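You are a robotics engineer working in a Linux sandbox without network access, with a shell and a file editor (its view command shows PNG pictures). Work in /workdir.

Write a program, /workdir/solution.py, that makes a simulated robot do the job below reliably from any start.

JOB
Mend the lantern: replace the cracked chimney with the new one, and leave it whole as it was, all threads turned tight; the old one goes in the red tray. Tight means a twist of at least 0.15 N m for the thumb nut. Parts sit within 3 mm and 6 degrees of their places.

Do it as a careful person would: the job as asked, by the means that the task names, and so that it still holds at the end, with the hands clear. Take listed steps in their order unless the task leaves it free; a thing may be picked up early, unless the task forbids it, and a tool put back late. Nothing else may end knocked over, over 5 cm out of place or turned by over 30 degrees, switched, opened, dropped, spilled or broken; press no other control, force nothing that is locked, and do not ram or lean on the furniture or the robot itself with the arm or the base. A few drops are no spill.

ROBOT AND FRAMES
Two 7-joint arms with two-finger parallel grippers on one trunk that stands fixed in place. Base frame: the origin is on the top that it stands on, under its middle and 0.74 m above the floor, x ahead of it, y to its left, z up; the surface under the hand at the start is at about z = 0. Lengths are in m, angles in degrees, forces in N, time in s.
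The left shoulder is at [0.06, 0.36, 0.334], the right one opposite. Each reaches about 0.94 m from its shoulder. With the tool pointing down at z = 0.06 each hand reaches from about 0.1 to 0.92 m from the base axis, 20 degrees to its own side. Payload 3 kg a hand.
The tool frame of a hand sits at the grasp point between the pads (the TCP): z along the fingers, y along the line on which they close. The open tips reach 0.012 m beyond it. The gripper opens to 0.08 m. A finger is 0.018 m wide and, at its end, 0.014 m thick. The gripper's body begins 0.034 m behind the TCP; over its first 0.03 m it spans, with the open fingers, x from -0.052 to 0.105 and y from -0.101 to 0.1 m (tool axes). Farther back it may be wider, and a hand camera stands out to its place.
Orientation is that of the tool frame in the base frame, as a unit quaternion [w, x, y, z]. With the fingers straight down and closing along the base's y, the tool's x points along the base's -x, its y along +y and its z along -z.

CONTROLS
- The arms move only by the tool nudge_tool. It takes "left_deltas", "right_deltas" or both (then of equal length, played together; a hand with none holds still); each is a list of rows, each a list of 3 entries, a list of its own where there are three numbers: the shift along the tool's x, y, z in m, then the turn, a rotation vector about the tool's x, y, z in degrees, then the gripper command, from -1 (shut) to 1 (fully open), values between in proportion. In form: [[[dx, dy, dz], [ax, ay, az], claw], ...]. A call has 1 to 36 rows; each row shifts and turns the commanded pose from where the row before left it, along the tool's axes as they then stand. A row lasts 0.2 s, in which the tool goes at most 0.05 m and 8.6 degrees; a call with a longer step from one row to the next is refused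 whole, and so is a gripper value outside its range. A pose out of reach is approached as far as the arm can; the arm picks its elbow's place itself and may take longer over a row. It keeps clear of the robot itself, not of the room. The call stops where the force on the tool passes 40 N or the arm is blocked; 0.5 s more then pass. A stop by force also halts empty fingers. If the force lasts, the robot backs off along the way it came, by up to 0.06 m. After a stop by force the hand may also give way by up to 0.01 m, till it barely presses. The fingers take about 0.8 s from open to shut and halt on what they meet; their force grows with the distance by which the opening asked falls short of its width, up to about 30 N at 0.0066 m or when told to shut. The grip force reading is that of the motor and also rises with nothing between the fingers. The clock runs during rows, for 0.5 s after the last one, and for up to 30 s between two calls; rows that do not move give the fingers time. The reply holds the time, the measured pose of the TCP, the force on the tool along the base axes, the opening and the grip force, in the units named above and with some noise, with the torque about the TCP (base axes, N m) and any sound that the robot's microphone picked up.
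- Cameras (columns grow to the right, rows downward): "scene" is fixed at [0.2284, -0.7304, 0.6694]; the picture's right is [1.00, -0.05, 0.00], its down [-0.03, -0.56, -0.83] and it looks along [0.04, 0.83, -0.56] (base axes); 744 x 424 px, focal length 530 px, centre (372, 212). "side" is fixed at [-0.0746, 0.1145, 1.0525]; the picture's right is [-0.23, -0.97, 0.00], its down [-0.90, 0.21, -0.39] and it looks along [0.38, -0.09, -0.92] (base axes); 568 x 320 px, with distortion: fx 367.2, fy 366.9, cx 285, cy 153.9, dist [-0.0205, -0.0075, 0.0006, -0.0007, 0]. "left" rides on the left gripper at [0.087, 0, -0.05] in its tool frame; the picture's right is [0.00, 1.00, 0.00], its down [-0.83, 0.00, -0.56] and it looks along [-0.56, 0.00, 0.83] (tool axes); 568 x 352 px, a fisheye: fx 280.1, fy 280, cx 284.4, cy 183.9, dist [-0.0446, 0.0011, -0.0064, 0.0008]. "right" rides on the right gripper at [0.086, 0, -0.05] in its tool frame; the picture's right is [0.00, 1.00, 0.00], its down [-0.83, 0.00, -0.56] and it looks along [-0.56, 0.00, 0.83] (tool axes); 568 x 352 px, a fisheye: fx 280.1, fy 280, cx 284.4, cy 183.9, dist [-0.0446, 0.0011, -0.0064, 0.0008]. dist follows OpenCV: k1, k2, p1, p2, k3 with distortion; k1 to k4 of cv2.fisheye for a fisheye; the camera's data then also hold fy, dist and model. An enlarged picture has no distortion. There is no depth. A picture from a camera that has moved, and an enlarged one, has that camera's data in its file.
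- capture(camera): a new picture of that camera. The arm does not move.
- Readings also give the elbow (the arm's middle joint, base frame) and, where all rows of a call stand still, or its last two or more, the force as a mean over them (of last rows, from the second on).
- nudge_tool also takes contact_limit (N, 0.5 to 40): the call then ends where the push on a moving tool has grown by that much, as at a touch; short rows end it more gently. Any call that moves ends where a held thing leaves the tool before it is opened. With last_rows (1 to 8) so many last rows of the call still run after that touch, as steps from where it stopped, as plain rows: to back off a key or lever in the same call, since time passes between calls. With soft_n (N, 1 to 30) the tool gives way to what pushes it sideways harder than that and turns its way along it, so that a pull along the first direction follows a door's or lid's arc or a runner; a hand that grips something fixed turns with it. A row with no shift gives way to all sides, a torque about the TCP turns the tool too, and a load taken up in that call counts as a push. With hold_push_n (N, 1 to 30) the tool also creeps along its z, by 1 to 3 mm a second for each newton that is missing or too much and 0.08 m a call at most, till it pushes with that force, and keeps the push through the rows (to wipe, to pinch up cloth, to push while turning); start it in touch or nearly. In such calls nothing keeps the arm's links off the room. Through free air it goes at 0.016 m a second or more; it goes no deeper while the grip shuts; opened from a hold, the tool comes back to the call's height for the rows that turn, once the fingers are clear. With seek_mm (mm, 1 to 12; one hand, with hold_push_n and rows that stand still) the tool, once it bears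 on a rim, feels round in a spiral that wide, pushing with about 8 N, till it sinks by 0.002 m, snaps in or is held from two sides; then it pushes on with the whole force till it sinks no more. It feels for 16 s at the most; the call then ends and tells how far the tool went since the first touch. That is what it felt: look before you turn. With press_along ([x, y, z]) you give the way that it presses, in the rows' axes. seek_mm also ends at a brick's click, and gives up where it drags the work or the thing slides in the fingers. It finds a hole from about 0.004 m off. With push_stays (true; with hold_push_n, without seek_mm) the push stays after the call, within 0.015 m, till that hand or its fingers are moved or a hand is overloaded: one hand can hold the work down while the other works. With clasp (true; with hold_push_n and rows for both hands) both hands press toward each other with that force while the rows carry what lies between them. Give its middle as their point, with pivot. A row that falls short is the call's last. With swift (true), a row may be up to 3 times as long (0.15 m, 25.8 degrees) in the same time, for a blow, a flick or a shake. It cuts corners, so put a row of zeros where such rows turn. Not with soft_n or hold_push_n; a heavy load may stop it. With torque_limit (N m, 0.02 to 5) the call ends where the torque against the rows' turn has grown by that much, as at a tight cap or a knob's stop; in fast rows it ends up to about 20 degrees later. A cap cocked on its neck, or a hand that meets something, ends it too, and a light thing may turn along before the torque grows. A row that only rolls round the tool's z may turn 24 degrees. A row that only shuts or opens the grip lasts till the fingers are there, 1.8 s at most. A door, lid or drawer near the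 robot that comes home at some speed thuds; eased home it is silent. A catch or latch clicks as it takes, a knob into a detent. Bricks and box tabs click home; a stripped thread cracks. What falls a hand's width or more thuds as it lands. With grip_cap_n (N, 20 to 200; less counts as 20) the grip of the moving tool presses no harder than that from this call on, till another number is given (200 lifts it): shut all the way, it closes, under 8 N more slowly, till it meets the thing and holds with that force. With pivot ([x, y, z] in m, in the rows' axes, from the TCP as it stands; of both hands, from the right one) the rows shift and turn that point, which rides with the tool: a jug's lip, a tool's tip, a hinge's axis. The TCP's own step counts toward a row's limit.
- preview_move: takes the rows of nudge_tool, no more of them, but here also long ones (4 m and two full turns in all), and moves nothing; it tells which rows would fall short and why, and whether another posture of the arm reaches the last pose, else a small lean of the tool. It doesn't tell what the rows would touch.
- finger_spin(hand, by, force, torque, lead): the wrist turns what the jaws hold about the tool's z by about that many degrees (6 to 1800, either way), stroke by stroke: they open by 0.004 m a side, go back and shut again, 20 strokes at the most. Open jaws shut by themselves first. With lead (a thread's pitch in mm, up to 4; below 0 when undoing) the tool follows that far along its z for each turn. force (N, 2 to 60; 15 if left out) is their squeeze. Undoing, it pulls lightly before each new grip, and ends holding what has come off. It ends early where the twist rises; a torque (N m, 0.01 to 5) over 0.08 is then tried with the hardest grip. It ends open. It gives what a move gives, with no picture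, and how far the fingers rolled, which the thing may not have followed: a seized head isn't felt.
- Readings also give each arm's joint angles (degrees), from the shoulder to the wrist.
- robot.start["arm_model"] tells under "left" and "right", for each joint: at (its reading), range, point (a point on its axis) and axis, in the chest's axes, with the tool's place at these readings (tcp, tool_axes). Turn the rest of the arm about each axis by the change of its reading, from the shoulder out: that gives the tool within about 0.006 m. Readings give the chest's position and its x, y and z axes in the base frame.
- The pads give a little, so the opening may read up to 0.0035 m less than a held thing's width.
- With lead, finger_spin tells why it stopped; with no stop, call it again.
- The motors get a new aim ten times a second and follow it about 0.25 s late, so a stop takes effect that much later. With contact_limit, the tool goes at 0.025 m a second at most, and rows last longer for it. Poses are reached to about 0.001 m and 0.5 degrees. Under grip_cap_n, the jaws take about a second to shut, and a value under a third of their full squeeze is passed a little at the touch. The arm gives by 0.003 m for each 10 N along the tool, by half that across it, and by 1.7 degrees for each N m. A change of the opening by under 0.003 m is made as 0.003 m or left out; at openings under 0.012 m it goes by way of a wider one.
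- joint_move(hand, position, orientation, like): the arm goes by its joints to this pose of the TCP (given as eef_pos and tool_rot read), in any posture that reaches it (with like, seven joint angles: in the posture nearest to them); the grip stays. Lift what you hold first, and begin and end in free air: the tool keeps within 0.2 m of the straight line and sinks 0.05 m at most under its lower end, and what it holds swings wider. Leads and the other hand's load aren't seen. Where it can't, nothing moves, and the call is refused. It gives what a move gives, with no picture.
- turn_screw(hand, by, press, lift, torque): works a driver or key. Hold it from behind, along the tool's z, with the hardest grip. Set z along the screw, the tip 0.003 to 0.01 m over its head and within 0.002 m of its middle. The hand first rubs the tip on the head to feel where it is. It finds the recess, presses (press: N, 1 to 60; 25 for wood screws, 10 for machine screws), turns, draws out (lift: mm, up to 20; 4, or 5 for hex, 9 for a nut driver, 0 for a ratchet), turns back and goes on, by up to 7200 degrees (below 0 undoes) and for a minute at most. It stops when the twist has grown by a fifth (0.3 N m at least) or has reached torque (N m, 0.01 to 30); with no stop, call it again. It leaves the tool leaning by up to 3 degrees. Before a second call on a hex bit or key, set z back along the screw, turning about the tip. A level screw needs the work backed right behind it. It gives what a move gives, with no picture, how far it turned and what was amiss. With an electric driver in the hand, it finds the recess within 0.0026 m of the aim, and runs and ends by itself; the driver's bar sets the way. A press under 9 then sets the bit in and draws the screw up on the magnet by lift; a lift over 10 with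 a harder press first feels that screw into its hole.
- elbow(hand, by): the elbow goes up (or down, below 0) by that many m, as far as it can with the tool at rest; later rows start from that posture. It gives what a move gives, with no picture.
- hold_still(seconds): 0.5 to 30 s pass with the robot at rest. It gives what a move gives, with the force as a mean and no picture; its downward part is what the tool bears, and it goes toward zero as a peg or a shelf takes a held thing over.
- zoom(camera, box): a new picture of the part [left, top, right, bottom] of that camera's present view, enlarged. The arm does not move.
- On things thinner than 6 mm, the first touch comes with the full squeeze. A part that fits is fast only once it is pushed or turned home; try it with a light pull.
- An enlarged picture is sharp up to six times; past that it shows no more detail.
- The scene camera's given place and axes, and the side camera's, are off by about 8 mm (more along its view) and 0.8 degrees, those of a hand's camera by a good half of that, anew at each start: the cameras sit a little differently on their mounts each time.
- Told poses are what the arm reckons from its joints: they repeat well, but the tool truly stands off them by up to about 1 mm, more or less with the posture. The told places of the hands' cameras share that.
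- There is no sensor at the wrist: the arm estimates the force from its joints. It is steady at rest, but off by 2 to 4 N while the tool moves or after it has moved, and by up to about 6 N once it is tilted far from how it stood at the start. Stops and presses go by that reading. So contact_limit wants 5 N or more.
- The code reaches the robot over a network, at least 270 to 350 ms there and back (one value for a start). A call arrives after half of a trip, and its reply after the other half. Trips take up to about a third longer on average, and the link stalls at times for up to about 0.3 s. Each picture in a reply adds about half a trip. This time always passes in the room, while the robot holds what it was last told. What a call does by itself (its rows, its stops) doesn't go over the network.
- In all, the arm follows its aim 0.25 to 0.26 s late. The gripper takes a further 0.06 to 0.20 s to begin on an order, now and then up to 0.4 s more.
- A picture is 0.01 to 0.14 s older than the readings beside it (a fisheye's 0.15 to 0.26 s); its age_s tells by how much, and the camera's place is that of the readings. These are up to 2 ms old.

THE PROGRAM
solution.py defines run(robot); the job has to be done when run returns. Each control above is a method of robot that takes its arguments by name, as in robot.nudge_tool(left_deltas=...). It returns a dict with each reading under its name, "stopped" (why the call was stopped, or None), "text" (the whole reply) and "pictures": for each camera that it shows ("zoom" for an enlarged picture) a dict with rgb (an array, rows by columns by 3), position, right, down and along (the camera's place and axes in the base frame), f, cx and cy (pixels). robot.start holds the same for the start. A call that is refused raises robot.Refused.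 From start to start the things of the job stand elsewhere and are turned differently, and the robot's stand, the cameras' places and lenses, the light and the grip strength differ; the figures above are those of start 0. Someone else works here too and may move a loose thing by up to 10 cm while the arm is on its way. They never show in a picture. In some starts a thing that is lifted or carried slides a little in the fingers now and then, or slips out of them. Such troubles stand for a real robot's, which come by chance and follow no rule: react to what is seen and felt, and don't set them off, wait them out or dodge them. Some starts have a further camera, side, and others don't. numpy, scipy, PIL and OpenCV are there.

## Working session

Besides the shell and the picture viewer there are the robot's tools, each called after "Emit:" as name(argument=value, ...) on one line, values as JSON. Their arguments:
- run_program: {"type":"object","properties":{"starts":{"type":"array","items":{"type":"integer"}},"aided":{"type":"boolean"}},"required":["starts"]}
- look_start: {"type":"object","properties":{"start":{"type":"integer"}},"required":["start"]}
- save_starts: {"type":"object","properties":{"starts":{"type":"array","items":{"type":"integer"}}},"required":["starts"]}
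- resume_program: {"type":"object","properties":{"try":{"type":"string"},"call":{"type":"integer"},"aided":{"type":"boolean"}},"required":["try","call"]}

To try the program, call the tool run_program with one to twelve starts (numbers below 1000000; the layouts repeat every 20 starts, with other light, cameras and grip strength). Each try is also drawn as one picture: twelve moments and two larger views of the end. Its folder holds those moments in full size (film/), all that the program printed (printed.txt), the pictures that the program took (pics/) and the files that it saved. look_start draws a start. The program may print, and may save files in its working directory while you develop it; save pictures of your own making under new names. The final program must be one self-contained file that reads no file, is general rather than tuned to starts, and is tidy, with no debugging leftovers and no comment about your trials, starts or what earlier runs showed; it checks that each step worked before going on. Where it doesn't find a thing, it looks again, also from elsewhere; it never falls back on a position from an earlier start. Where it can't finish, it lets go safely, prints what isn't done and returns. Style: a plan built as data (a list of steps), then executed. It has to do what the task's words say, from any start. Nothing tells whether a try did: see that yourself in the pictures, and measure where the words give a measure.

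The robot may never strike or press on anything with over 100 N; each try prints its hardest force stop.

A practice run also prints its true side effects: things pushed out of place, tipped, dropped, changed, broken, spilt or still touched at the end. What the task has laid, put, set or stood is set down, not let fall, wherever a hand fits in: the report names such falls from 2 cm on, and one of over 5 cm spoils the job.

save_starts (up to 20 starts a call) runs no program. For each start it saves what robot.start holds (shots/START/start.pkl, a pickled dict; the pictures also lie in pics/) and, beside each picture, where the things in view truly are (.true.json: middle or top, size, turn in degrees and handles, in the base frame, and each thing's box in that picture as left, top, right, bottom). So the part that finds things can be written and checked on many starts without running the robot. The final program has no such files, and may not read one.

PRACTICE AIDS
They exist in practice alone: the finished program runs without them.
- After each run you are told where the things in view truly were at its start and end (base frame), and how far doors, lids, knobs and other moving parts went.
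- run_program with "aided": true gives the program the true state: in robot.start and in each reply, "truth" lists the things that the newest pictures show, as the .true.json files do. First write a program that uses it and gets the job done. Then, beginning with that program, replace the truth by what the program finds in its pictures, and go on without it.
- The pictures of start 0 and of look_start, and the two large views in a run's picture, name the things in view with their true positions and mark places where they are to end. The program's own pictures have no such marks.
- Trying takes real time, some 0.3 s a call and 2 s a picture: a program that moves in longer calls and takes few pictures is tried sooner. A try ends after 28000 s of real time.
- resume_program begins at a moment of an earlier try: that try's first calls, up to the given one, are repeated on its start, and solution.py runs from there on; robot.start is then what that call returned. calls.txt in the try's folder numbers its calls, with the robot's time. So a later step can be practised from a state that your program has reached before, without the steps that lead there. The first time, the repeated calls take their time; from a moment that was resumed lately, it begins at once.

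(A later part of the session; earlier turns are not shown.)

```bash
cd /workdir && wc -l src/*.py dev/harness.py && cat src/a_geom.py src/b_view.py src/c_shapes.py
```

```text
   79 src/a_geom.py
   88 src/b_view.py
  210 src/c_shapes.py
  161 src/d_fit.py
   85 src/e_table.py
  275 src/f_arm.py
  369 src/g_bench.py
  283 src/h_job.py
   51 src/i_plan.py
  104 dev/harness.py
 1705 total
import itertools
from collections import namedtuple
from contextlib import suppress
from typing import NamedTuple

import cv2
import numpy as np
from scipy import ndimage
from scipy.spatial.transform import Rotation

MM = 0.001
UP = np.array([0.0, 0.0, 1.0])


class Trouble(Exception):
    """A step did not come out as it should."""


def require(condition, complaint):
    if not condition:
        raise Trouble(complaint)


# ---------------------------------------------------------------- geometry
# A pose is [x, y, z, yaw, pitch, roll] (m, degrees) of the middle of a part's underside.

def pose_at(xy, z, yaw=0.0):
    return np.array([xy[0], xy[1], z, yaw, 0.0, 0.0])


def axes_of(pose):
    return Rotation.from_euler("ZYX", pose[3:], degrees=True).as_matrix()


def placed(pose, points):
    return np.asarray(points) @ axes_of(pose).T + pose[:3]


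def tilt_of(pose):
    return np.degrees(np.arccos(np.prod(np.cos(np.radians(pose[4:])))))


def facing(pose, yaw):
    """The pose of a part that looks the same from both ends, taken from the end that is nearer to a yaw."""
    return pose if abs(wrapped(yaw - pose[3])) < 90 else pose * [1, 1, 1, 1, -1, -1] + [0, 0, 0, 180, 0, 0]


def tool_axes(yaw, tilt=0.0, bank=0.0):
    """A hand's axes.

    Its yaw is the way that its camera faces. Its tilt, about the line on which the fingers close, is 0 when they
    point straight down and grows as they swing toward the camera's side. Its bank is a further turn about them.
    """
    angles = np.stack(np.broadcast_arrays(yaw, 180 + tilt, bank), -1)
    return Rotation.from_euler("ZYZ", angles.reshape(-1, 3), degrees=True).as_matrix().reshape(*angles.shape, 3)


def at(xy, z):
    return np.array([xy[0], xy[1], z], float)


def heading(angle):
    return np.stack([np.cos(np.radians(angle)), np.sin(np.radians(angle)), np.zeros_like(angle)], -1)


def bearing(vector):
    return np.degrees(np.arctan2(vector[..., 1], vector[..., 0]))


def wrapped(angle, period=360.0):
    return (angle + period / 2) % period - period / 2


def apart(a, b):
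    return np.hypot(a[..., 0] - b[..., 0], a[..., 1] - b[..., 1])


def ramp(value, low, high):
    return np.clip((value - low) / (high - low), 0.0, 1.0)


# ---------------------------------------------------------------- pictures

class Camera:
    """A camera as it was told. mount corrects it: a shift (m) and a turn (degrees) in its own axes."""

    def __init__(self, picture, mount=np.zeros(6)):
        self.picture = picture
        self.size = np.array(picture["rgb"].shape[1::-1])
        self.set_mount(mount)

    def set_mount(self, mount):
        told = np.column_stack([self.picture[key] for key in ("right", "down", "along")])
        self.eye = self.picture["position"] + told @ mount[:3]
        self.axes = told @ Rotation.from_rotvec(mount[3:], degrees=True).as_matrix()

    def project(self, points):
        cam = self.picture
        x, y, z = np.moveaxis((points - self.eye) @ self.axes, -1, 0)
        k = cam.get("dist")
        if cam.get("model") == "fisheye":
            r = np.hypot(x, y) + 1e-9
            t = np.minimum(np.arctan2(r, z), 1.4)
            bend = t * (1 + k[0] * t**2 + k[1] * t**4 + k[2] * t**6 + k[3] * t**8) / r
            x, y = x * bend, y * bend
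        else:
            x, y = x / np.maximum(z, 1e-3), y / np.maximum(z, 1e-3)
            if k is not None:
                r2 = np.minimum(x * x + y * y, 2.0)
                bend = 1 + k[0] * r2 + k[1] * r2**2 + k[4] * r2**3
                x, y = x * bend, y * bend
        return np.stack([cam["f"] * x + cam["cx"], cam.get("fy", cam["f"]) * y + cam["cy"]], -1)

    def shows(self, pixels, margin=2.0):
        return np.all((pixels > margin) & (pixels < self.size - 1 - margin), axis=-1)

    def scale(self, point):
        """Pixels to the metre at a point."""
        side = np.cross(point - self.eye, self.axes[:, 1])
        ends = self.project(np.array([point, point + MM * side / np.linalg.norm(side)]))
        return np.linalg.norm(ends[1] - ends[0]) / MM


class View(Camera):
    """A camera with its picture."""

    def __init__(self, picture, mount=np.zeros(6)):
        super().__init__(picture, mount)
        self.log = np.log(picture["rgb"].astype(np.float32) + 12)
        red, green, blue = cv2.split(self.log)
        self.tones = cv2.merge([(red + green + blue) / 3, 1.2 * (red - green), 0.8 * (green - blue)])

    def smooth(self, sigma):
        return cv2.GaussianBlur(self.tones, (0, 0), sigma)

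    def grain(self, sigma):
        """Edge directions as (cos 2a, sin 2a), fading where there is no edge."""
        tones = self.smooth(sigma)
        gx, gy = (cv2.Sobel(tones, cv2.CV_32F, *d, scale=sigma / 8) for d in ((1, 0), (0, 1)))
        xx, yy, xy = (gx * gx).sum(-1), (gy * gy).sum(-1), (gx * gy).sum(-1)
        return cv2.merge([xx - yy, 2 * xy]) / (xx + yy + 0.04**2)[..., None]

    def colour(self, name):
        """How well each pixel fits the named colour, from 0 to 1."""
        red, green, blue = cv2.split(cv2.GaussianBlur(self.log, (0, 0), 0.7))
        warm, yellow = red - green, green - blue
        if name == "green":
            return ramp(-warm, -0.02, 0.1) * ramp(yellow, 0.05, 0.13)
        if name == "red":
            return ramp(warm - yellow, 0.1, 0.3) * ramp(warm, 0.3, 0.45)
        if name == "wood":
            return (ramp(warm, 0.06, 0.13) * ramp(yellow, 0.22, 0.3) * ramp(warm - yellow, 0.1, 0.0)
                    * ramp(yellow, 0.85, 0.7) * ramp(green, 3.9, 4.2))
        if name == "not wood":
            return 1 - self.colour("wood")
        if name == "dark":
            return ramp(red, 4.85, 4.55) * ramp(warm, 0.2, 0.08)
        window = {"pale": 21, "milky": 151, "brass": 45}[name]
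        around = np.log(cv2.medianBlur(np.ascontiguousarray(self.picture["rgb"]), window) + np.float32(12))
        if name == "brass":
            return ramp(np.abs(self.log - around).max(-1), 0.08, 0.25) * ramp(yellow, 0.05, 0.15)
        return ramp(blue - around[..., 2], 0.04, 0.25 if name == "pale" else 0.5)


def sample(image, pixels):
    """Reads an image at a 2-d array of pixel positions."""
    return cv2.remap(image, pixels.astype(np.float32), None, cv2.INTER_LINEAR)


# ---------------------------------------------------------------- outlines of the parts
# An outline takes the camera's place in the part's frame and gives edge points with their directions.

PLATE = (0.072, 0.035, 0.004)   # the hood's plate: half length, half width, thickness
STUD_X = 0.056                  # from the lantern's middle to each stud
NUT_R, NUT_H = 0.012, 0.014
GLASS_R, GLASS_H, RIM_R = 0.0276, 0.123, 0.0015
# Heights in the whole lantern.
GLASS_Z, COLLAR_Z, HOOD_Z, NUT_Z, THREAD_Z, STUD_Z = 0.018, 0.0288, 0.142, 0.146, 0.152, 0.153
# The pose of each part when it lies on its side with its top toward x. The hood then rests on an edge and its ring.
HOOD_LYING = np.array([0.0, 0.0, 0.0334, -90, 0, -115.2])
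NUT_LYING = np.array([-NUT_H / 2, 0.0, NUT_R, -90, 0, -90])
GLASS_LYING = np.array([-GLASS_H / 2, 0.0, GLASS_R + RIM_R, -90, 0, -90])


def joined(*curves):
    return np.vstack([c[0] for c in curves]), np.vstack([c[1] for c in curves])


def kept(curve, keep):
    return curve[0][keep], curve[1][keep]


def line(start, end, count):
    start, end = np.array(start, float), np.array(end, float)
    return np.linspace(start, end, count), np.tile((end - start) / np.linalg.norm(end - start), (count, 1))


def circle(radius, z, count, x=0.0):
    a = (np.arange(count) + 0.5) * 2 * np.pi / count
    return (np.column_stack([x + radius * np.cos(a), radius * np.sin(a), np.full(count, z)]),
            np.column_stack([-np.sin(a), np.cos(a), np.zeros(count)]))


def near_half(curve, eye):
    """The part of a circle on a round body that faces the camera."""
    points = curve[0]
    return kept(curve, ((points - points.mean(0)) * (eye - points))[:, :2].sum(1) > 0)


def rod(curve, radius, eye):
    """The two borders of a round rod that runs along the curve."""
    points, tangents = curve
    across = np.cross(tangents, points - eye)
    across *= radius / (np.linalg.norm(across, axis=1, keepdims=True) + 1e-12)
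    return joined((points + across, tangents), (points - across, tangents))


def slab(half_x, half_y, low, high, eye, corner, pitch):
    """A flat box's border: the far edge of each side that faces the camera, and the near edge of the others."""
    sides = []
    for axis, sign in itertools.product((0, 1), (1, -1)):
        out, run = ((half_x, half_y), (half_y, half_x))[axis]
        z = low if (sign * eye[axis] > out) == (eye[2] > 0) else high
        ends = [np.r_[np.roll([sign * out, s * (run - corner)], axis), z] for s in (-1, 1)]
        sides.append(line(*ends, int(2 * run / pitch)))
    return joined(*sides)


def plate_outline(eye):
    return slab(PLATE[0], PLATE[1], 0.0, PLATE[2], eye, 2 * MM, 2 * MM)


def hood_outline(eye):
    return joined(plate_outline(eye), circle(0.0192, 0.0345, 36), near_half(circle(0.027, PLATE[2], 36), eye))


def hung_outline(eye):
    """A hood in the fingers, which hide its far end."""
    near, whole = np.sign(eye[0]), hood_outline(eye)
    return joined(kept(whole, near * whole[0][:, 0] > -0.04), circle(0.0039, PLATE[2], 36, near * STUD_X))


def stud_outline(eye, x=0.0):
    """A stud's tip and shank, from the nut's seat up."""
    return joined(circle(0.002, STUD_Z - NUT_Z, 24, x), rod(line([x, 0, 1 * MM], [x, 0, 5 * MM], 10), 0.003, eye))


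def studs_outline(eye):
    return joined(stud_outline(eye, -STUD_X), stud_outline(eye, STUD_X))


def foot_outline(eye):
    curves = [slab(0.0745, 0.0495, 0.0025, 0.0145, eye, 8 * MM, 4 * MM),
              circle(0.0361, COLLAR_Z, 60), circle(0.0321, COLLAR_Z, 60)]
    for x in (-STUD_X, STUD_X):
        curves += [circle(0.002, STUD_Z, 12, x), rod(line([x, 0, 0.144], [x, 0, 0.151], 7), 0.003, eye),
                   rod(line([x, 0, 0.11], [x, 0, 0.14], 7), 0.0054, eye)]
    return joined(*curves)


def nut_outline(eye, face=0.01051):
    rim = circle(NUT_R, NUT_H - 1.2 * MM, 96)
    if eye[2] < 1.3 * np.hypot(eye[0], eye[1]):
        sides = rod(line(3 * MM * UP, 12 * MM * UP, 12), NUT_R + 0.15 * MM, eye)
        return joined(circle(face, NUT_H, 96), near_half(rim, eye), sides)
    rim, base = (circle(NUT_R - 0.3 * MM, z, 96) for z in (NUT_H - 1.2 * MM, 0.5 * MM))
    return joined(circle(face, NUT_H, 96), near_half(rim, -eye), near_half(base, eye))


def upturned_outline(eye):
    """A nut with its hole upward."""
    return joined(nut_outline(eye, face=0.0109), circle(0.0032, NUT_H, 96))


def top_rim_outline(eye):
    return rod(circle(GLASS_R, GLASS_H - RIM_R, 72), RIM_R, eye)


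def bottom_rim_outline(eye):
    return rod(circle(GLASS_R, RIM_R, 72), RIM_R, eye)


def wheel_outline(eye):
    """A nut from its side: all of the face that shows, and the near half of the other."""
    faces = [(circle(0.0107, z, 96), shows) for z, shows in ((0.0, eye[2] < 0), (NUT_H, eye[2] > NUT_H))]
    return joined(*(face if shows else near_half(face, eye) for face, shows in faces),
                  rod(line(2 * MM * UP, 12 * MM * UP, 16), NUT_R - 0.3 * MM, eye))


def tube_outline(eye):
    """The outer border of a chimney, from its side."""
    ends = [near_half(circle(GLASS_R + 0.5 * MM, z, 96), -eye if shows else eye)
            for z, shows in ((0.8 * MM, eye[2] < 0), (GLASS_H - 0.8 * MM, eye[2] > GLASS_H))]
    return joined(*ends, rod(line(6 * MM * UP, (GLASS_H - 6 * MM) * UP, 48), GLASS_R + 1.2 * MM, eye))


def laid_over(outline, lying):
    """The outline of a part that lies in the given pose."""
    def turned(eye):
        points, tangents = outline((eye - lying[:3]) @ axes_of(lying))
        return placed(lying, points), tangents @ axes_of(lying).T

    return turned


# cell: the grain of the search for the outline; sure: the least share of it that has to lie on edges.
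Shape = namedtuple("Shape", "outline cell sure")
# A flat area of one colour: its height on the part, its signed distance from the border,
# and between which distances there is none of that colour.
Patch = namedtuple("Patch", "colour z distance around")


class Slack(namedtuple("Slack", "reach rise turn lean", defaults=[0.0, 0.0])):
    """How far a pose may be from its guess: sideways and in height (m), in yaw and in lean (degrees)."""

    def spread(self):
        return np.array([self.reach, self.reach, self.rise, self.turn, self.lean, self.lean])


class Grip(NamedTuple):
    """How a part is held."""
    z: float                         # the TCP's height on it
    opening: float                   # of the fingers, before they close
    width: float                     # and when they have closed
    squeeze: float                   # in N
    shape: Shape = None              # what shows of it in the fingers
    x: float = 0.0                   # how far off its middle the TCP is
    tilts: tuple = (0, -20, 20, 40)  # the hand's tilts that will do, the best first
    righting: float = 0.0            # by how much the hand has to be tilted for it to settle upright


class Kind(NamedTuple):
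    """A kind of thing in one posture."""
    shape: Shape
    patches: list
    period: float                         # the turn after which it looks the same; 0 if it is round
    radius: float                         # the room that it takes up
    bulk: list                            # boxes that hold it: half length, half width, height
    slack: Slack = Slack(0.012, 0.012)    # how far its pose may be from what its patches show
    grip: Grip = None
    lying: np.ndarray = np.zeros(6)       # the pose of the upright part in this posture


def box_patch(colour, z, half_x, half_y, gap=2.5 * MM):
    return Patch(colour, z, lambda u, v: np.maximum(abs(u) - half_x, abs(v) - half_y), (gap, gap + 0.0135))


def ring_patch(colour, z, radius, half_width, margin):
    return Patch(colour, z, lambda u, v: abs(np.hypot(u, v) - radius) - half_width, (2.5 * MM, margin))


HOOD_SHAPE = Shape(hood_outline, 2 * MM, 0.47)
NUT_SHAPE = Shape(nut_outline, 0.7 * MM, 0.55)
STUD_SHAPE = Shape(stud_outline, 0.5 * MM, 0.55)
STUDS_SHAPE = Shape(studs_outline, 0.6 * MM, 0.5)

HOOD = Kind(HOOD_SHAPE, [box_patch("green", PLATE[2], *PLATE[:2])], 180, 0.08, [PLATE, (0.02, 0.02, 0.074)],
            Slack(0.012, 0.012, 8, 6), Grip(0.065, 0.024, 0.0038, 200, Shape(hung_outline, 2 * MM, 0.3)))
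LYING_HOOD = Kind(Shape(laid_over(plate_outline, HOOD_LYING), 2 * MM, 0.62), [box_patch("green", 0.033, 0.014, PLATE[0], 0.026)],
                  360, 0.08, [(0.035, PLATE[0], 0.066)], Slack(0.03, 0.006, 10, 4),
                  Grip(0.0165, 0.06, 0.034, 200, x=0.0507, tilts=(35, 45, 25), righting=75), HOOD_LYING)
LANTERN = HOOD._replace(patches=[*HOOD.patches, box_patch("not wood", 0.01 - HOOD_Z, 0.075, 0.05)])
FOOT = Kind(Shape(foot_outline, 2 * MM, 0.25), [box_patch(colour, 0.012, 0.075, 0.05) for colour in ("dark", "not wood")],
            180, 0.08, [(0.075, 0.05, COLLAR_Z), (STUD_X + 0.006, 0.006, STUD_Z)], Slack(0.012, 0.012, 8))
NUT = Kind(NUT_SHAPE, [ring_patch("brass", 0.012, 0.0, NUT_R, 0.012)], 0, NUT_R, [(NUT_R, NUT_R, NUT_H)],
           grip=Grip(0.015, 0.032, 0.0227, 200, NUT_SHAPE))
LEANING_NUT = NUT._replace(shape=Shape(nut_outline, 1.2 * MM, 0.65), slack=Slack(0.012, 0.012, lean=24))
UPTURNED_NUT = NUT._replace(shape=Shape(upturned_outline, 0.7 * MM, 0.5))
NUT_ON_EDGE = NUT._replace(shape=Shape(laid_over(wheel_outline, NUT_LYING), 1.2 * MM, 0.58), period=180,
                           slack=Slack(0.012, 0.012, 90), grip=NUT.grip._replace(righting=40), lying=NUT_LYING)
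CHIMNEY = Kind(Shape(top_rim_outline, 1.2 * MM, 0.3),
               [ring_patch("pale", z, GLASS_R, 0.002, 0.008) for z in (GLASS_H - RIM_R,) * 2 + (RIM_R,)],
               0, 0.03, [(0.028, 0.028, GLASS_H)], grip=Grip(0.109, 0.08, 0.0573, 23, Shape(bottom_rim_outline, 1.2 * MM, 0.3)))
LYING_CHIMNEY = Kind(Shape(laid_over(tube_outline, GLASS_LYING), 1.5 * MM, 0.4), [box_patch("milky", 0.03, GLASS_H / 2 + 0.003, 0.029)],
                     180, 0.065, [(GLASS_H / 2, 0.03, 0.06)], Slack(0.012, 0.012, 8, 12),
                     CHIMNEY.grip._replace(x=GLASS_H / 2 - 0.015, z=0.0336, tilts=(35, 45, 22), righting=90), GLASS_LYING)
TRAY = Kind(None, [box_patch("red", 0.02, 0.085, 0.085)], 90, 0.03, [])
```

```bash
cd /workdir && cat src/d_fit.py src/e_table.py
```

```text
# ---------------------------------------------------------------- fitting outlines

Match = namedtuple("Match", "view points pixels normals weights scale")
Fit = namedtuple("Fit", "pose quality match")


def outline_in(view, shape, pose):
    """The shape's outline as this camera sees it: points on the part, their pixels and normals."""
    points, tangents = shape.outline((view.eye - pose[:3]) @ axes_of(pose))
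    pixels = view.project(placed(pose, points))
    along = view.project(placed(pose, points + 0.1 * MM * tangents)) - pixels
    along /= np.linalg.norm(along, axis=1, keepdims=True) + 1e-12
    return points, pixels, along[:, ::-1] * [1, -1]


def search(view, shape, pose, slack):
    """The pose on a grid around the given one whose outline best follows the edges."""
    def steps(span, step):
        count = int(span / step + 0.4)
        return np.arange(-count, count + 1) * step

    def agreement(turned):
        points, _, normals = outline_in(view, shape, turned)
        nx, ny = normals[::2].T
        seen = sample(grain, view.project(placed(turned, points[::2]) + shifts[:, None]))
        return (seen[..., 0] * (nx * nx - ny * ny) + seen[..., 1] * 2 * nx * ny).mean(1)

    grain = view.grain(max(1.0, 0.5 * shape.cell * view.scale(pose[:3])))
    outline = outline_in(view, shape, pose)[0]
    ray = view.eye - placed(pose, outline.mean(0))
    sideways, leans = steps(slack.reach, shape.cell), steps(slack.lean, 12)
    shifts = np.array(list(itertools.product(sideways, sideways, steps(slack.rise, 3 * shape.cell))))
    shifts = shifts @ np.array([[1, 0, 0], [0, 1, 0], ray / ray[2]])
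    yaws = steps(slack.turn, np.degrees(shape.cell / np.abs(outline[:, :2]).max()))
    turns = [pose + [0, 0, 0, *angles] for angles in itertools.product(yaws, leans, leans)]
    scores = np.array([agreement(turned) for turned in turns])
    best_turn, best_shift = np.unravel_index(scores.argmax(), scores.shape)
    return turns[best_turn] + np.r_[shifts[best_shift], 0, 0, 0]


def match_edges(view, shape, pose, reach):
    """Pairs each point of the outline with the clearest edge within reach of it."""
    points, pixels, normals = outline_in(view, shape, pose)
    scale = view.scale(placed(pose, points.mean(0)))
    step = max(reach * scale / 5, 0.6)
    offsets = np.arange(-7, 8) * step
    tones = sample(view.smooth(max(0.8, step)), pixels[:, None] + offsets[:, None] * normals[:, None])
    edge = np.linalg.norm(tones[:, 2:] - tones[:, :-2], axis=-1)
    before, here, after = edge[:, :-2], edge[:, 1:-1], edge[:, 2:]
    merit = here * ((here >= before) & (here > after)) * np.exp(-0.5 * (np.arange(-5, 6) / 3.0) ** 2)
    pick = np.arange(len(points)), merit.argmax(1)
    fine = 0.5 * (before[pick] - after[pick]) / np.minimum(before[pick] - 2 * here[pick] + after[pick], -1e-6)
    found = pixels + ((pick[1] - 5 + np.clip(fine, -1, 1)) * step)[:, None] * normals
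    weights = ramp(here[pick], 0.02, 0.12) * (merit[pick] > 0) * view.shows(pixels, 7 * step)
    return Match(view, points, found, normals, weights, scale)


def misfits(matches, pose):
    """How far (m) each matched edge lies from the outline."""
    return np.concatenate([((m.view.project(placed(pose, m.points)) - m.pixels) * m.normals).sum(1) / m.scale
                           for m in matches])


def least_squares(residuals, weights, guess, prior, spread, tolerances):
    """Robust Gauss-Newton; each unknown is held to its prior by its spread, or fixed if that is 0."""
    free = np.flatnonzero(spread)
    x = np.array(guess, float)
    for tolerance in tolerances:
        r = residuals(x)
        slopes = np.column_stack([(residuals(x + 1e-3 * spread * (np.arange(len(x)) == i)) - r) / 1e-3 for i in free])
        w = weights / (1 + (r / tolerance) ** 2) ** 2 / max(2 * tolerance, 0.4 * MM) ** 2
        normal = slopes.T @ (slopes * w[:, None]) + np.eye(len(free))
        x[free] -= spread[free] * np.linalg.solve(normal, slopes.T @ (w * r) + (x - prior)[free] / spread[free])
    return x


def quality_of(match, pose):
    """The share of the outline that lies on an edge, for the direction in which it is least."""
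    on_edge = match.weights * (np.abs(misfits([match], pose)) < max(0.35 * MM, 0.8 / match.scale))
    counted = match.normals * np.where(match.view.shows(match.pixels), 1.0, 0.5)[:, None]
    ratio = np.linalg.solve(counted.T @ counted, match.normals.T @ (match.normals * on_edge[:, None]))
    return np.linalg.eigvals(ratio).real.min()


def measure(view, shape, guess, slack):
    """Draws the shape's outline onto the edges of a view, looking less far each round."""
    pose = prior = search(view, shape, guess, slack)
    lean = min(slack.lean, 6)
    for reach in np.geomspace((1.5 + 0.3 * lean) * shape.cell, 0.7 * MM, 4 + int(lean / 2)):
        match = match_edges(view, shape, pose, reach)
        pose = least_squares(lambda p: misfits([match], p), match.weights, pose, prior, slack.spread(),
                             [0.8 * reach, 0.5 * reach, 0.5 * reach])
    return Fit(pose, quality_of(match, pose), match)


def agreed(fits, slack):
    """The pose that best suits the fits to several views."""
    matches = [fit.match for fit in fits]
    weights = np.concatenate([fit.match.weights * (abs(misfits([fit.match], fit.pose)) < 0.5 * MM) for fit in fits])
    return least_squares(lambda p: misfits(matches, p), weights, fits[0].pose, fits[0].pose, 4 * slack.spread(), [2 * MM] * 2)


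def fit_mount(matches, pose, mount):
    """The camera's true place on the hand, from several views of a part that stood level at a known height."""
    def residuals(x):
        for m in matches:
            m.view.set_mount(x[6:])
        return misfits(matches, x[:6])

    spread = np.array([0.05, 0.05, 0.7 * MM, 10, 0.15, 0.15, 6 * MM, 6 * MM, 6 * MM, 0.7, 0.7, 0.7])
    weights = np.concatenate([m.weights for m in matches])
    x = least_squares(residuals, weights, np.r_[pose, mount], np.r_[pose, np.zeros(6)], spread,
                      np.array([20, 5, 2, 1, 0.5, 0.4, 0.4, 0.4]) * MM)
    residuals(x)
    return x[:6], x[6:]


# ---------------------------------------------------------------- searching by colour

def flattened(view, image, xs, ys, z):
    """The image as it falls on the level plane at height z; 0 where the picture ends."""
    points = np.stack(np.broadcast_arrays(xs[:, None], ys[None], z), -1)
    pixels = view.project(points)
    return sample(image, pixels) * view.shows(pixels)


def stencil(patch, yaw, cell):
    """Weights that give 1 on the patch's colour with none of it around, and 0 on an even area."""
    span = np.arange(-int(0.145 / cell), int(0.145 / cell) + 1) * cell
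    c, s, _ = heading(yaw)
    distance = patch.distance(c * span[:, None] + s * span, c * span - s * span[:, None])
    inside = ramp(distance, cell / 2, -cell / 2)
    around = (distance > patch.around[0]) * (distance < patch.around[1])
    return (inside / inside.sum() - around / around.sum()).astype(np.float32)


def scan(views, kind, z, middle, reach, count=4):
    """The likeliest poses of a kind of thing that stands at height z within reach of the middle."""
    cell = 2.5 * MM
    xs, ys = (np.arange(c - r - 0.1, c + r + 0.1, cell) for c, r in zip(middle[:2], np.broadcast_to(reach, 2)))
    yaws = np.arange(0, np.clip(kind.period, 1, 180), 10)
    stencils = [[stencil(patch, yaw, cell) for patch in kind.patches] for yaw in yaws]
    scores = []
    for view in views:
        flats = [flattened(view, view.colour(p.colour), xs, ys, z + p.z) for p in kind.patches]
        scores.append([np.mean([cv2.filter2D(f, -1, s, borderType=cv2.BORDER_CONSTANT)
                                for f, s in zip(flats, turned)], 0) for turned in stencils])
    scores = np.clip(scores, 0, None)
    if len(views) > 1:
        scores = ndimage.maximum_filter(scores, (1, 1, 7, 7)) + 0.2 * scores
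    scores = scores.mean(0)
    border = int(0.1 / cell)
    open_to = np.pad(np.ones((len(xs) - 2 * border, len(ys) - 2 * border), bool), border)
    found = []
    for _ in range(count):
        k, i, j = np.unravel_index((scores * open_to).argmax(), scores.shape)
        found.append((pose_at((xs[i], ys[j]), z, yaws[k]), scores[k, i, j]))
        open_to &= np.hypot(xs[:, None] - xs[i], ys - ys[j]) > min(2 * kind.radius, 0.05)
    return found


# ---------------------------------------------------------------- room on the table

TALL_Z = 0.27   # the most that anything on the table stands up
# The gripper, its camera and the wrist as balls in the tool's frame: x, y, z, radius.
HAND = np.array([[0, -0.07, -0.067, 0.033], [0, 0.07, -0.067, 0.033], [0, 0, -0.078, 0.045], [0.078, 0, -0.06, 0.028],
                 [0, 0, -0.15, 0.06], [0, 0, -0.21, 0.06]])
# The forearm as balls, from the wrist: how far toward the shoulder, how far up, radius.
FOREARM = np.array([[0.09, 0.0, 0.06], [0.17, 0.04, 0.06], [0.25, 0.1, 0.06]])


class Table:
    """A map of the table: where a camera sees the wood, nothing stands in its line of sight.

    The things that the job moves about are passed to its methods as others.
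    """

    CELL = 0.01
    XS, YS = np.arange(-0.1, 1.0, CELL), np.arange(-0.8, 0.8, CELL)

    def __init__(self, views):
        def shown(z, *colours):
            flats = [flattened(view, view.colour(colour), self.XS, self.YS, z) for view in views for colour in colours]
            return ndimage.binary_opening(np.max(flats, 0) > 0.5, iterations=2)

        def distance_from(cells):
            return ndimage.distance_transform_edt(~cells) * self.CELL

        bare = shown(0.0, "wood")
        hidden = ~bare & ~shown(0.09, "wood", "red")
        solid = ndimage.binary_propagation(ndimage.binary_erosion(hidden, iterations=5, border_value=1), mask=hidden)
        overhanging = ~shown(0.18, "wood", "red") & (distance_from(solid) < 0.06)
        self.from_edge, self.from_tall = distance_from(~bare), distance_from(solid | overhanging)
        self.cells = np.stack(np.broadcast_arrays(self.XS[:, None], self.YS, 0.0), -1)

    def give_up(self, spot):
        """Marks a spot that turned out not to be bare."""
        self.from_edge = np.minimum(self.from_edge, apart(self.cells, spot) - 0.03)

    def room(self, points, others=(), radius=0.0):
        """The gap between balls at the points and the nearest thing in their way."""
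        def gap(aside, height):
            return np.maximum(aside, points[..., 2] - height) - radius

        index = np.moveaxis(points - self.cells[0, 0], -1, 0)[:2] / self.CELL
        gaps = [gap(ndimage.map_coordinates(self.from_tall, index, order=1), TALL_Z)]
        for thing in others:
            u, v, _ = np.moveaxis(abs((points - thing.pose[:3]) @ axes_of(pose_at(thing.pose, 0.0, thing.pose[3]))), -1, 0)
            gaps += [gap(np.hypot(np.maximum(u - half_x, 0), np.maximum(v - half_y, 0)), thing.pose[2] + height)
                     for half_x, half_y, height in thing.kind.bulk]
        return np.min(gaps, 0)

    def room_along(self, start, end):
        return self.room(np.linspace(at(start, 0.0), at(end, 0.0), 20)).min()

    def hand_room(self, arm, tcps, axes, others):
        """The gap that is left around the gripper, the wrist and the forearm."""
        hand = tcps[..., None, :] + HAND[:, :3] @ np.swapaxes(axes, -1, -2)
        wrist = hand[..., -1:, :]
        back = heading(bearing(arm.shoulder - wrist))
        forearm = wrist + FOREARM[:, :1] * back + FOREARM[:, 1:2] * UP
        return self.room(np.concatenate([hand, forearm], -2), others, np.r_[HAND[:, 3], FOREARM[:, 2]]).min(-1)

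    def free_spots(self, arm, thing, others, near, taker=None, tilt=0.0):
        """Bare spots with room for a thing and the arm, where the taker can get at it as well; the best first.

        Gives for each the room to spare, the spot and the hand's yaw.
        """
        taker, radius = taker or arm, thing.kind.radius
        reaches = [apart(self.cells, each.shoulder) for each in (arm, taker)]
        limit = np.min([self.from_edge - radius - 0.03, self.cells[..., 0] - 0.18,
                        *(np.minimum(reach - 0.31, 0.73 - reach) for reach in reaches),
                        *(self.cells[..., 1] * each.side + 0.22 for each in (arm, taker)),
                        *(apart(self.cells, other.pose) - other.kind.radius - radius - 0.05 for other in others)], 0)
        fair = limit > min(limit.max(), 0.05) - 0.07
        turns = np.arange(-90, 91, 15)[:, None]
        cells, yaws = self.cells[fair], arm.easy_yaw(self.cells[fair]) + turns
        tcps = cells + thing.kinds[0].grip.z * UP
        spare = np.minimum(limit[fair], self.hand_room(arm, tcps, tool_axes(yaws, tilt), others))
        merit = np.minimum(spare, 0.05) - 0.03 * apart(cells, near) - 5e-5 * abs(turns)
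        for _ in range(15):
            turn, cell = np.unravel_index(merit.argmax(), merit.shape)
            yield spare[turn, cell], cells[cell], yaws[turn, cell]
            merit = merit - (apart(cells, cells[cell]) < 0.08) * (abs(turns - turns[turn]) < 40)
```

```bash
cd /workdir && cat src/f_arm.py
```

```text
# ---------------------------------------------------------------- the arms

SIDES = {"left": 1, "right": -1}
CLEAR_Z = 0.29   # above everything on the table
TIPS = 0.012     # how far the finger tips reach below the TCP


def claw_for(opening):
    return round(opening / 0.04 - 1, 3)


def pause(claw, count=1):
    return [[[0, 0, 0], [0, 0, 0], claw]] * count


def roll(by, count, claw, lead=0.0):
    """Rows that roll the tool clockwise, seen from above, and lower it by lead on the way."""
    turn = [0, 0, round(by / count, 1)]
    return [[[0, 0, lead], turn, claw]] + [[[0, 0, 0], turn, claw]] * (count - 1)


def row_to(position, axes, target, wanted, claw):
    turn = Rotation.from_matrix(axes.T @ wanted).as_rotvec(degrees=True)
    return [((target - position) @ axes).round(4).tolist(), turn.round(1).tolist(), claw]


def after(position, axes, row, pivot=(0, 0, 0)):
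    turned = axes @ Rotation.from_rotvec(row[1], degrees=True).as_matrix()
    return position + axes @ row[0] + (axes - turned) @ pivot, turned


class Arm:
    """One arm with its gripper and camera. Its yaw is counted on without wrapping."""

    def __init__(self, robot, hand):
        self.robot, self.hand, self.side = robot, hand, SIDES[hand]
        self.shoulder = np.array([0.06, 0.36 * self.side, 0.334])
        self.yaw, self.tilt, self.bank, self.claw = 0.0, 0.0, 0.0, 1.0
        self.read(robot.start)
        self.aim_where_it_is()
        self.first_picture = robot.start["pictures"][hand], self.tcp, self.axes
        self.mount = np.zeros(6)
        self.table = None
        self.misses = []     # the places, yaws and tilts that the hand did not get to
        self.wound = False   # whether the joints may have ended up in a bad posture
        self.load = None     # the thing in the fingers
        self.hold = None     # its place and axes in the tool's frame

    def read(self, reply):
        w, x, y, z = reply[self.hand + "_tool_rot"]
        self.tcp, self.axes = np.array(reply[self.hand + "_eef_pos"]), Rotation.from_quat([x, y, z, w]).as_matrix()
        self.opening, self.force = reply[self.hand + "_finger_gap"], np.array(reply[self.hand + "_ft_force"])

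    def axes_at(self, yaw):
        return tool_axes(yaw, self.tilt, self.bank)

    def yaw_of(self, axes):
        return self.yaw + wrapped(bearing(axes[:, 1]) - 90 - self.yaw)

    def aim_where_it_is(self):
        self.aim, self.aim_axes, self.yaw = self.tcp, self.axes, self.yaw_of(self.axes)

    def easy_yaw(self, place):
        """The yaw at which the wrist is in the middle of its range."""
        return bearing(place[..., :3] - self.shoulder) - 45 * self.side

    def yaw_at(self, place, yaw):
        """The same yaw, within the wrist's range."""
        return self.easy_yaw(place) + wrapped(yaw - self.easy_yaw(place))

    def strain(self, place):
        """0 for a place on the table that is easy to get at, 1 or more for one that the hand will hardly reach."""
        reach, across = apart(place, self.shoulder), -place[1] * self.side
        return ramp(reach, 0.33, 0.27) + ramp(reach, 0.75, 0.85) + ramp(across, 0.15, 0.35) + 0.4 * len(self.missed(place))

    def missed(self, place):
        """The yaws and tilts at which the hand has failed to get to a place."""
        return [(yaw, tilt) for miss, yaw, tilt in self.misses if apart(miss, place) < 0.04]

    def require_at(self, target, yaw, within, why):
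        if np.linalg.norm(self.tcp - target) > within:
            self.misses.append((target, yaw, self.tilt))
            raise Trouble(f"the {self.hand} hand does not get to its place: {why}")

    def within_reach(self, place, z):
        """The point over a place at height z, or as high as the arm gets there."""
        out = apart(place, self.shoulder) - 0.088
        return at(place, min(z, self.shoulder[2] - 0.21 + np.sqrt(max(0.705**2 - out**2, 0.03))))

    def reaches(self, target, yaw, tilt):
        """Whether the hand can rise, cross to above a point, tilt there and go down to it."""
        up, over = (self.within_reach(place, self.clear_z(target)) for place in (self.aim, target))
        legs = np.array([[*self.aim, self.yaw, self.tilt], [*up, self.yaw, self.tilt],
                         [*over, yaw, self.tilt], [*over, yaw, tilt], [*target, yaw, tilt]])
        rows, position, axes = [], self.aim, self.aim_axes
        for point in np.vstack([np.linspace(start, end, 4)[1:] for start, end in zip(legs, legs[1:])]):
            rows.append(row_to(position, axes, point[:3], tool_axes(*point[3:]), self.claw))
            position, axes = after(position, axes, rows[-1])
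        return "fall short" not in self.robot.preview_move(**{self.hand + "_deltas": rows})["text"]

    # Moving

    def play(self, rows, **options):
        """Runs the rows; gives the reason if they were stopped."""
        for first in range(0, len(rows), 36):
            batch = rows[first:first + 36]
            reply = self.robot.nudge_tool(**{self.hand + "_deltas": batch}, **options)
            self.read(reply)
            self.claw = batch[-1][2]
            if reply["stopped"]:
                self.aim_where_it_is()
                return reply["stopped"]
            for row in batch:
                self.aim, self.aim_axes = after(self.aim, self.aim_axes, row, options.get("pivot", (0, 0, 0)))
                self.yaw = self.yaw_of(self.aim_axes)
            if "out of reach" in reply["text"]:
                self.wound = True
                self.aim_where_it_is()
        return None

    def do(self, rows, **options):
        stop = self.play(rows, **options)
        require(stop is None, f"the {self.hand} arm was stopped: {stop}")

    def rows_to(self, target, yaw, step):
        lean = Rotation.from_matrix(self.axes_at(self.yaw).T @ self.aim_axes).as_rotvec(degrees=True)
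        count = int(max(np.linalg.norm(target - self.aim) / step, (abs(yaw - self.yaw) + np.linalg.norm(lean)) / 8)) + 1
        rows, position, axes = [], self.aim, self.aim_axes
        for share in np.arange(1, count + 1) / count:
            wanted = (self.axes_at(self.yaw + share * (yaw - self.yaw))
                      @ Rotation.from_rotvec((1 - share) * lean, degrees=True).as_matrix())
            rows.append(row_to(position, axes, self.aim + share * (target - self.aim), wanted, self.claw))
            position, axes = after(position, axes, rows[-1])
        return rows

    def go(self, target, yaw=None, step=None):
        yaw = self.yaw if yaw is None else yaw
        self.do(self.rows_to(target, yaw, step or (0.02 if self.load else 0.04)))
        self.require_at(target, yaw, 0.04, "out of reach")

    def set_tilt(self, tilt, bank=0.0):
        if (tilt, bank) != (self.tilt, self.bank):
            self.tilt, self.bank, self.wound = tilt, bank, True
            self.go(self.aim)

    def unwind(self):
        """Takes the empty hand up, and by its joints back to the posture that it began in."""
        if self.wound and not self.load:
            self.play(self.rows_to(self.within_reach(self.aim, 0.4), self.yaw, 0.04))
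            position, orientation, like = (list(self.robot.start[f"{self.hand}_{key}"]) for key in ("eef_pos", "tool_rot", "joint angles"))
            self.read(self.robot.joint_move(hand=self.hand, position=position, orientation=orientation, like=like))
            self.yaw, self.tilt, self.bank, self.wound = 0.0, 0.0, 0.0, False
            self.aim_where_it_is()

    def turn(self, by):
        """Rolls the hand clockwise, seen from above."""
        self.do(roll(by, int(abs(by) / 23) + 1, self.claw))

    def turn_aside(self):
        """Rolls the hand by a quarter turn, the way that is easier on the wrist."""
        self.turn(np.copysign(90, self.yaw - self.easy_yaw(self.aim)))

    def settle(self, target, yaw=None, within=0.6 * MM):
        """Brings the TCP, or the load's underside, to a point close by, against the friction in the joints."""
        yaw, force = self.yaw if yaw is None else yaw, self.force
        for count in range(7):
            miss, twist = target - self.tip(), yaw - self.yaw_of(self.axes)
            if np.linalg.norm(miss * [1, 1, 0.4]) < within * (1 + 0.1 * count) and abs(twist) < 0.7:
                return
            require(np.linalg.norm(self.force - force) < 9, f"something is in the {self.hand} hand's way")
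            gain = 1.0 if np.linalg.norm(miss) > 2 * MM else 0.6
            self.go(self.aim + gain * miss, yaw if abs(twist) >= 0.7 else self.yaw, step=0.01)
        self.require_at(target + self.tcp - self.tip(), yaw, within + 1.5 * MM, "it does not settle")

    def clear_z(self, place):
        """The height at which the hand passes over everything from here to a place, and its load does."""
        near_tall = self.load and self.table.room_along(self.aim, place) < self.load.kind.radius + 0.04
        return CLEAR_Z + max(self.hang() if near_tall else 0.0, TIPS)

    def rise(self, z=0.0):
        target = self.within_reach(self.aim, max(z, self.clear_z(self.aim)))
        if target[2] > self.aim[2] + MM:
            self.go(target)

    def travel(self, place, yaw, z=0.0):
        """Rises and crosses to a place."""
        if self.tilt:
            self.unwind()
        self.rise(self.clear_z(place))
        target, yaw = self.within_reach(place, max(z, self.clear_z(place))), self.yaw_at(place, yaw)
        if np.linalg.norm(target - self.aim) > 3 * MM or abs(yaw - self.yaw) > 1:
            self.go(target, yaw)

    def go_home(self):
        self.travel(np.array([0.36, 0.5 * self.side, 0.0]), -70 * self.side, 0.45)

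    def approach(self, target):
        """Goes to a point slowly, and ends softly at anything in the way."""
        force = self.force
        stop = self.play(self.rows_to(target, self.yaw, 0.01), contact_limit=9)
        if stop and np.linalg.norm(self.force - force) < 6:
            self.check_load()
            stop = self.play(self.rows_to(target, self.yaw, 0.01), contact_limit=9)
        self.check_load()
        self.require_at(target, self.yaw, 5 * MM, stop or "out of reach")

    def descend(self, z):
        self.approach(at(self.aim, z))

    def touch_down(self, z):
        """Lowers the load till its underside rests, at z or little deeper; gives the height where it did."""
        target = at(self.aim, z + self.hang() - 5 * MM)
        require(self.play(self.rows_to(target, self.yaw, 2 * MM), contact_limit=5), "nothing bears the load")
        self.check_load()
        return self.tip()[2]

    # Holding

    def open(self, opening):
        self.load = None
        if self.claw != claw_for(opening):
            self.do(pause(claw_for(opening)))

    def shut_on(self, thing):
        self.do(pause(-1), grip_cap_n=thing.kind.grip.squeeze)
        require(self.is_on(thing), f"the fingers did not close on the {thing.name}")
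        self.load = thing
        self.note_load(placed(thing.pose, thing.kind.lying[:3]), axes_of(thing.pose) @ axes_of(thing.kind.lying))

    def is_on(self, thing):
        return abs(self.opening - thing.kind.grip.width) < 1.5 * MM + 0.04 * thing.kind.grip.width

    def check_load(self):
        if self.load:
            require(self.is_on(self.load), f"the {self.load.name} has left the fingers")

    def note_load(self, position, axes):
        self.hold = (position - self.tcp) @ self.axes, self.axes.T @ axes

    def tip(self):
        """The middle of the load's underside, or else the TCP."""
        return self.tcp + self.axes @ self.hold[0] if self.load else self.tcp

    def hang(self):
        return self.tcp[2] - self.tip()[2]

    def load_pose(self):
        return np.r_[self.tip(), Rotation.from_matrix(self.axes @ self.hold[1]).as_euler("ZYX", degrees=True)]

    def tcp_for(self, place, yaw):
        """Where the TCP has to be, at this yaw, for the load's underside to be at a place."""
        return place[:3] - self.axes_at(yaw) @ self.hold[0]

    # Looking

    def look(self):
        return View(self.robot.capture(camera=self.hand)["pictures"][self.hand], self.mount)

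    def camera(self):
        picture, tcp, axes = self.first_picture
        turn = self.axes @ axes.T
        moved = {key: turn @ picture[key] for key in ("right", "down", "along")}
        return Camera({**picture, **moved, "position": self.tcp + turn @ (picture["position"] - tcp)}, self.mount)

    def zoom(self, shape, pose, margin):
        """An enlarged view of where the shape should be, with a margin (m) around it."""
        camera = self.camera()
        pixels = outline_in(camera, shape, pose)[1]
        half = np.ptp(pixels, axis=0).max() / 2 + margin * camera.scale(pose[:3])
        half = int(np.clip(half, 50, camera.size.min() / 2 - 1))
        x, y = np.clip((pixels.min(0) + pixels.max(0)) / 2, half, camera.size - half).astype(int).tolist()
        reply = self.robot.zoom(camera=self.hand, box=[x - half, y - half, x + half, y + half])
        return View(reply["pictures"]["zoom"], self.mount)
```

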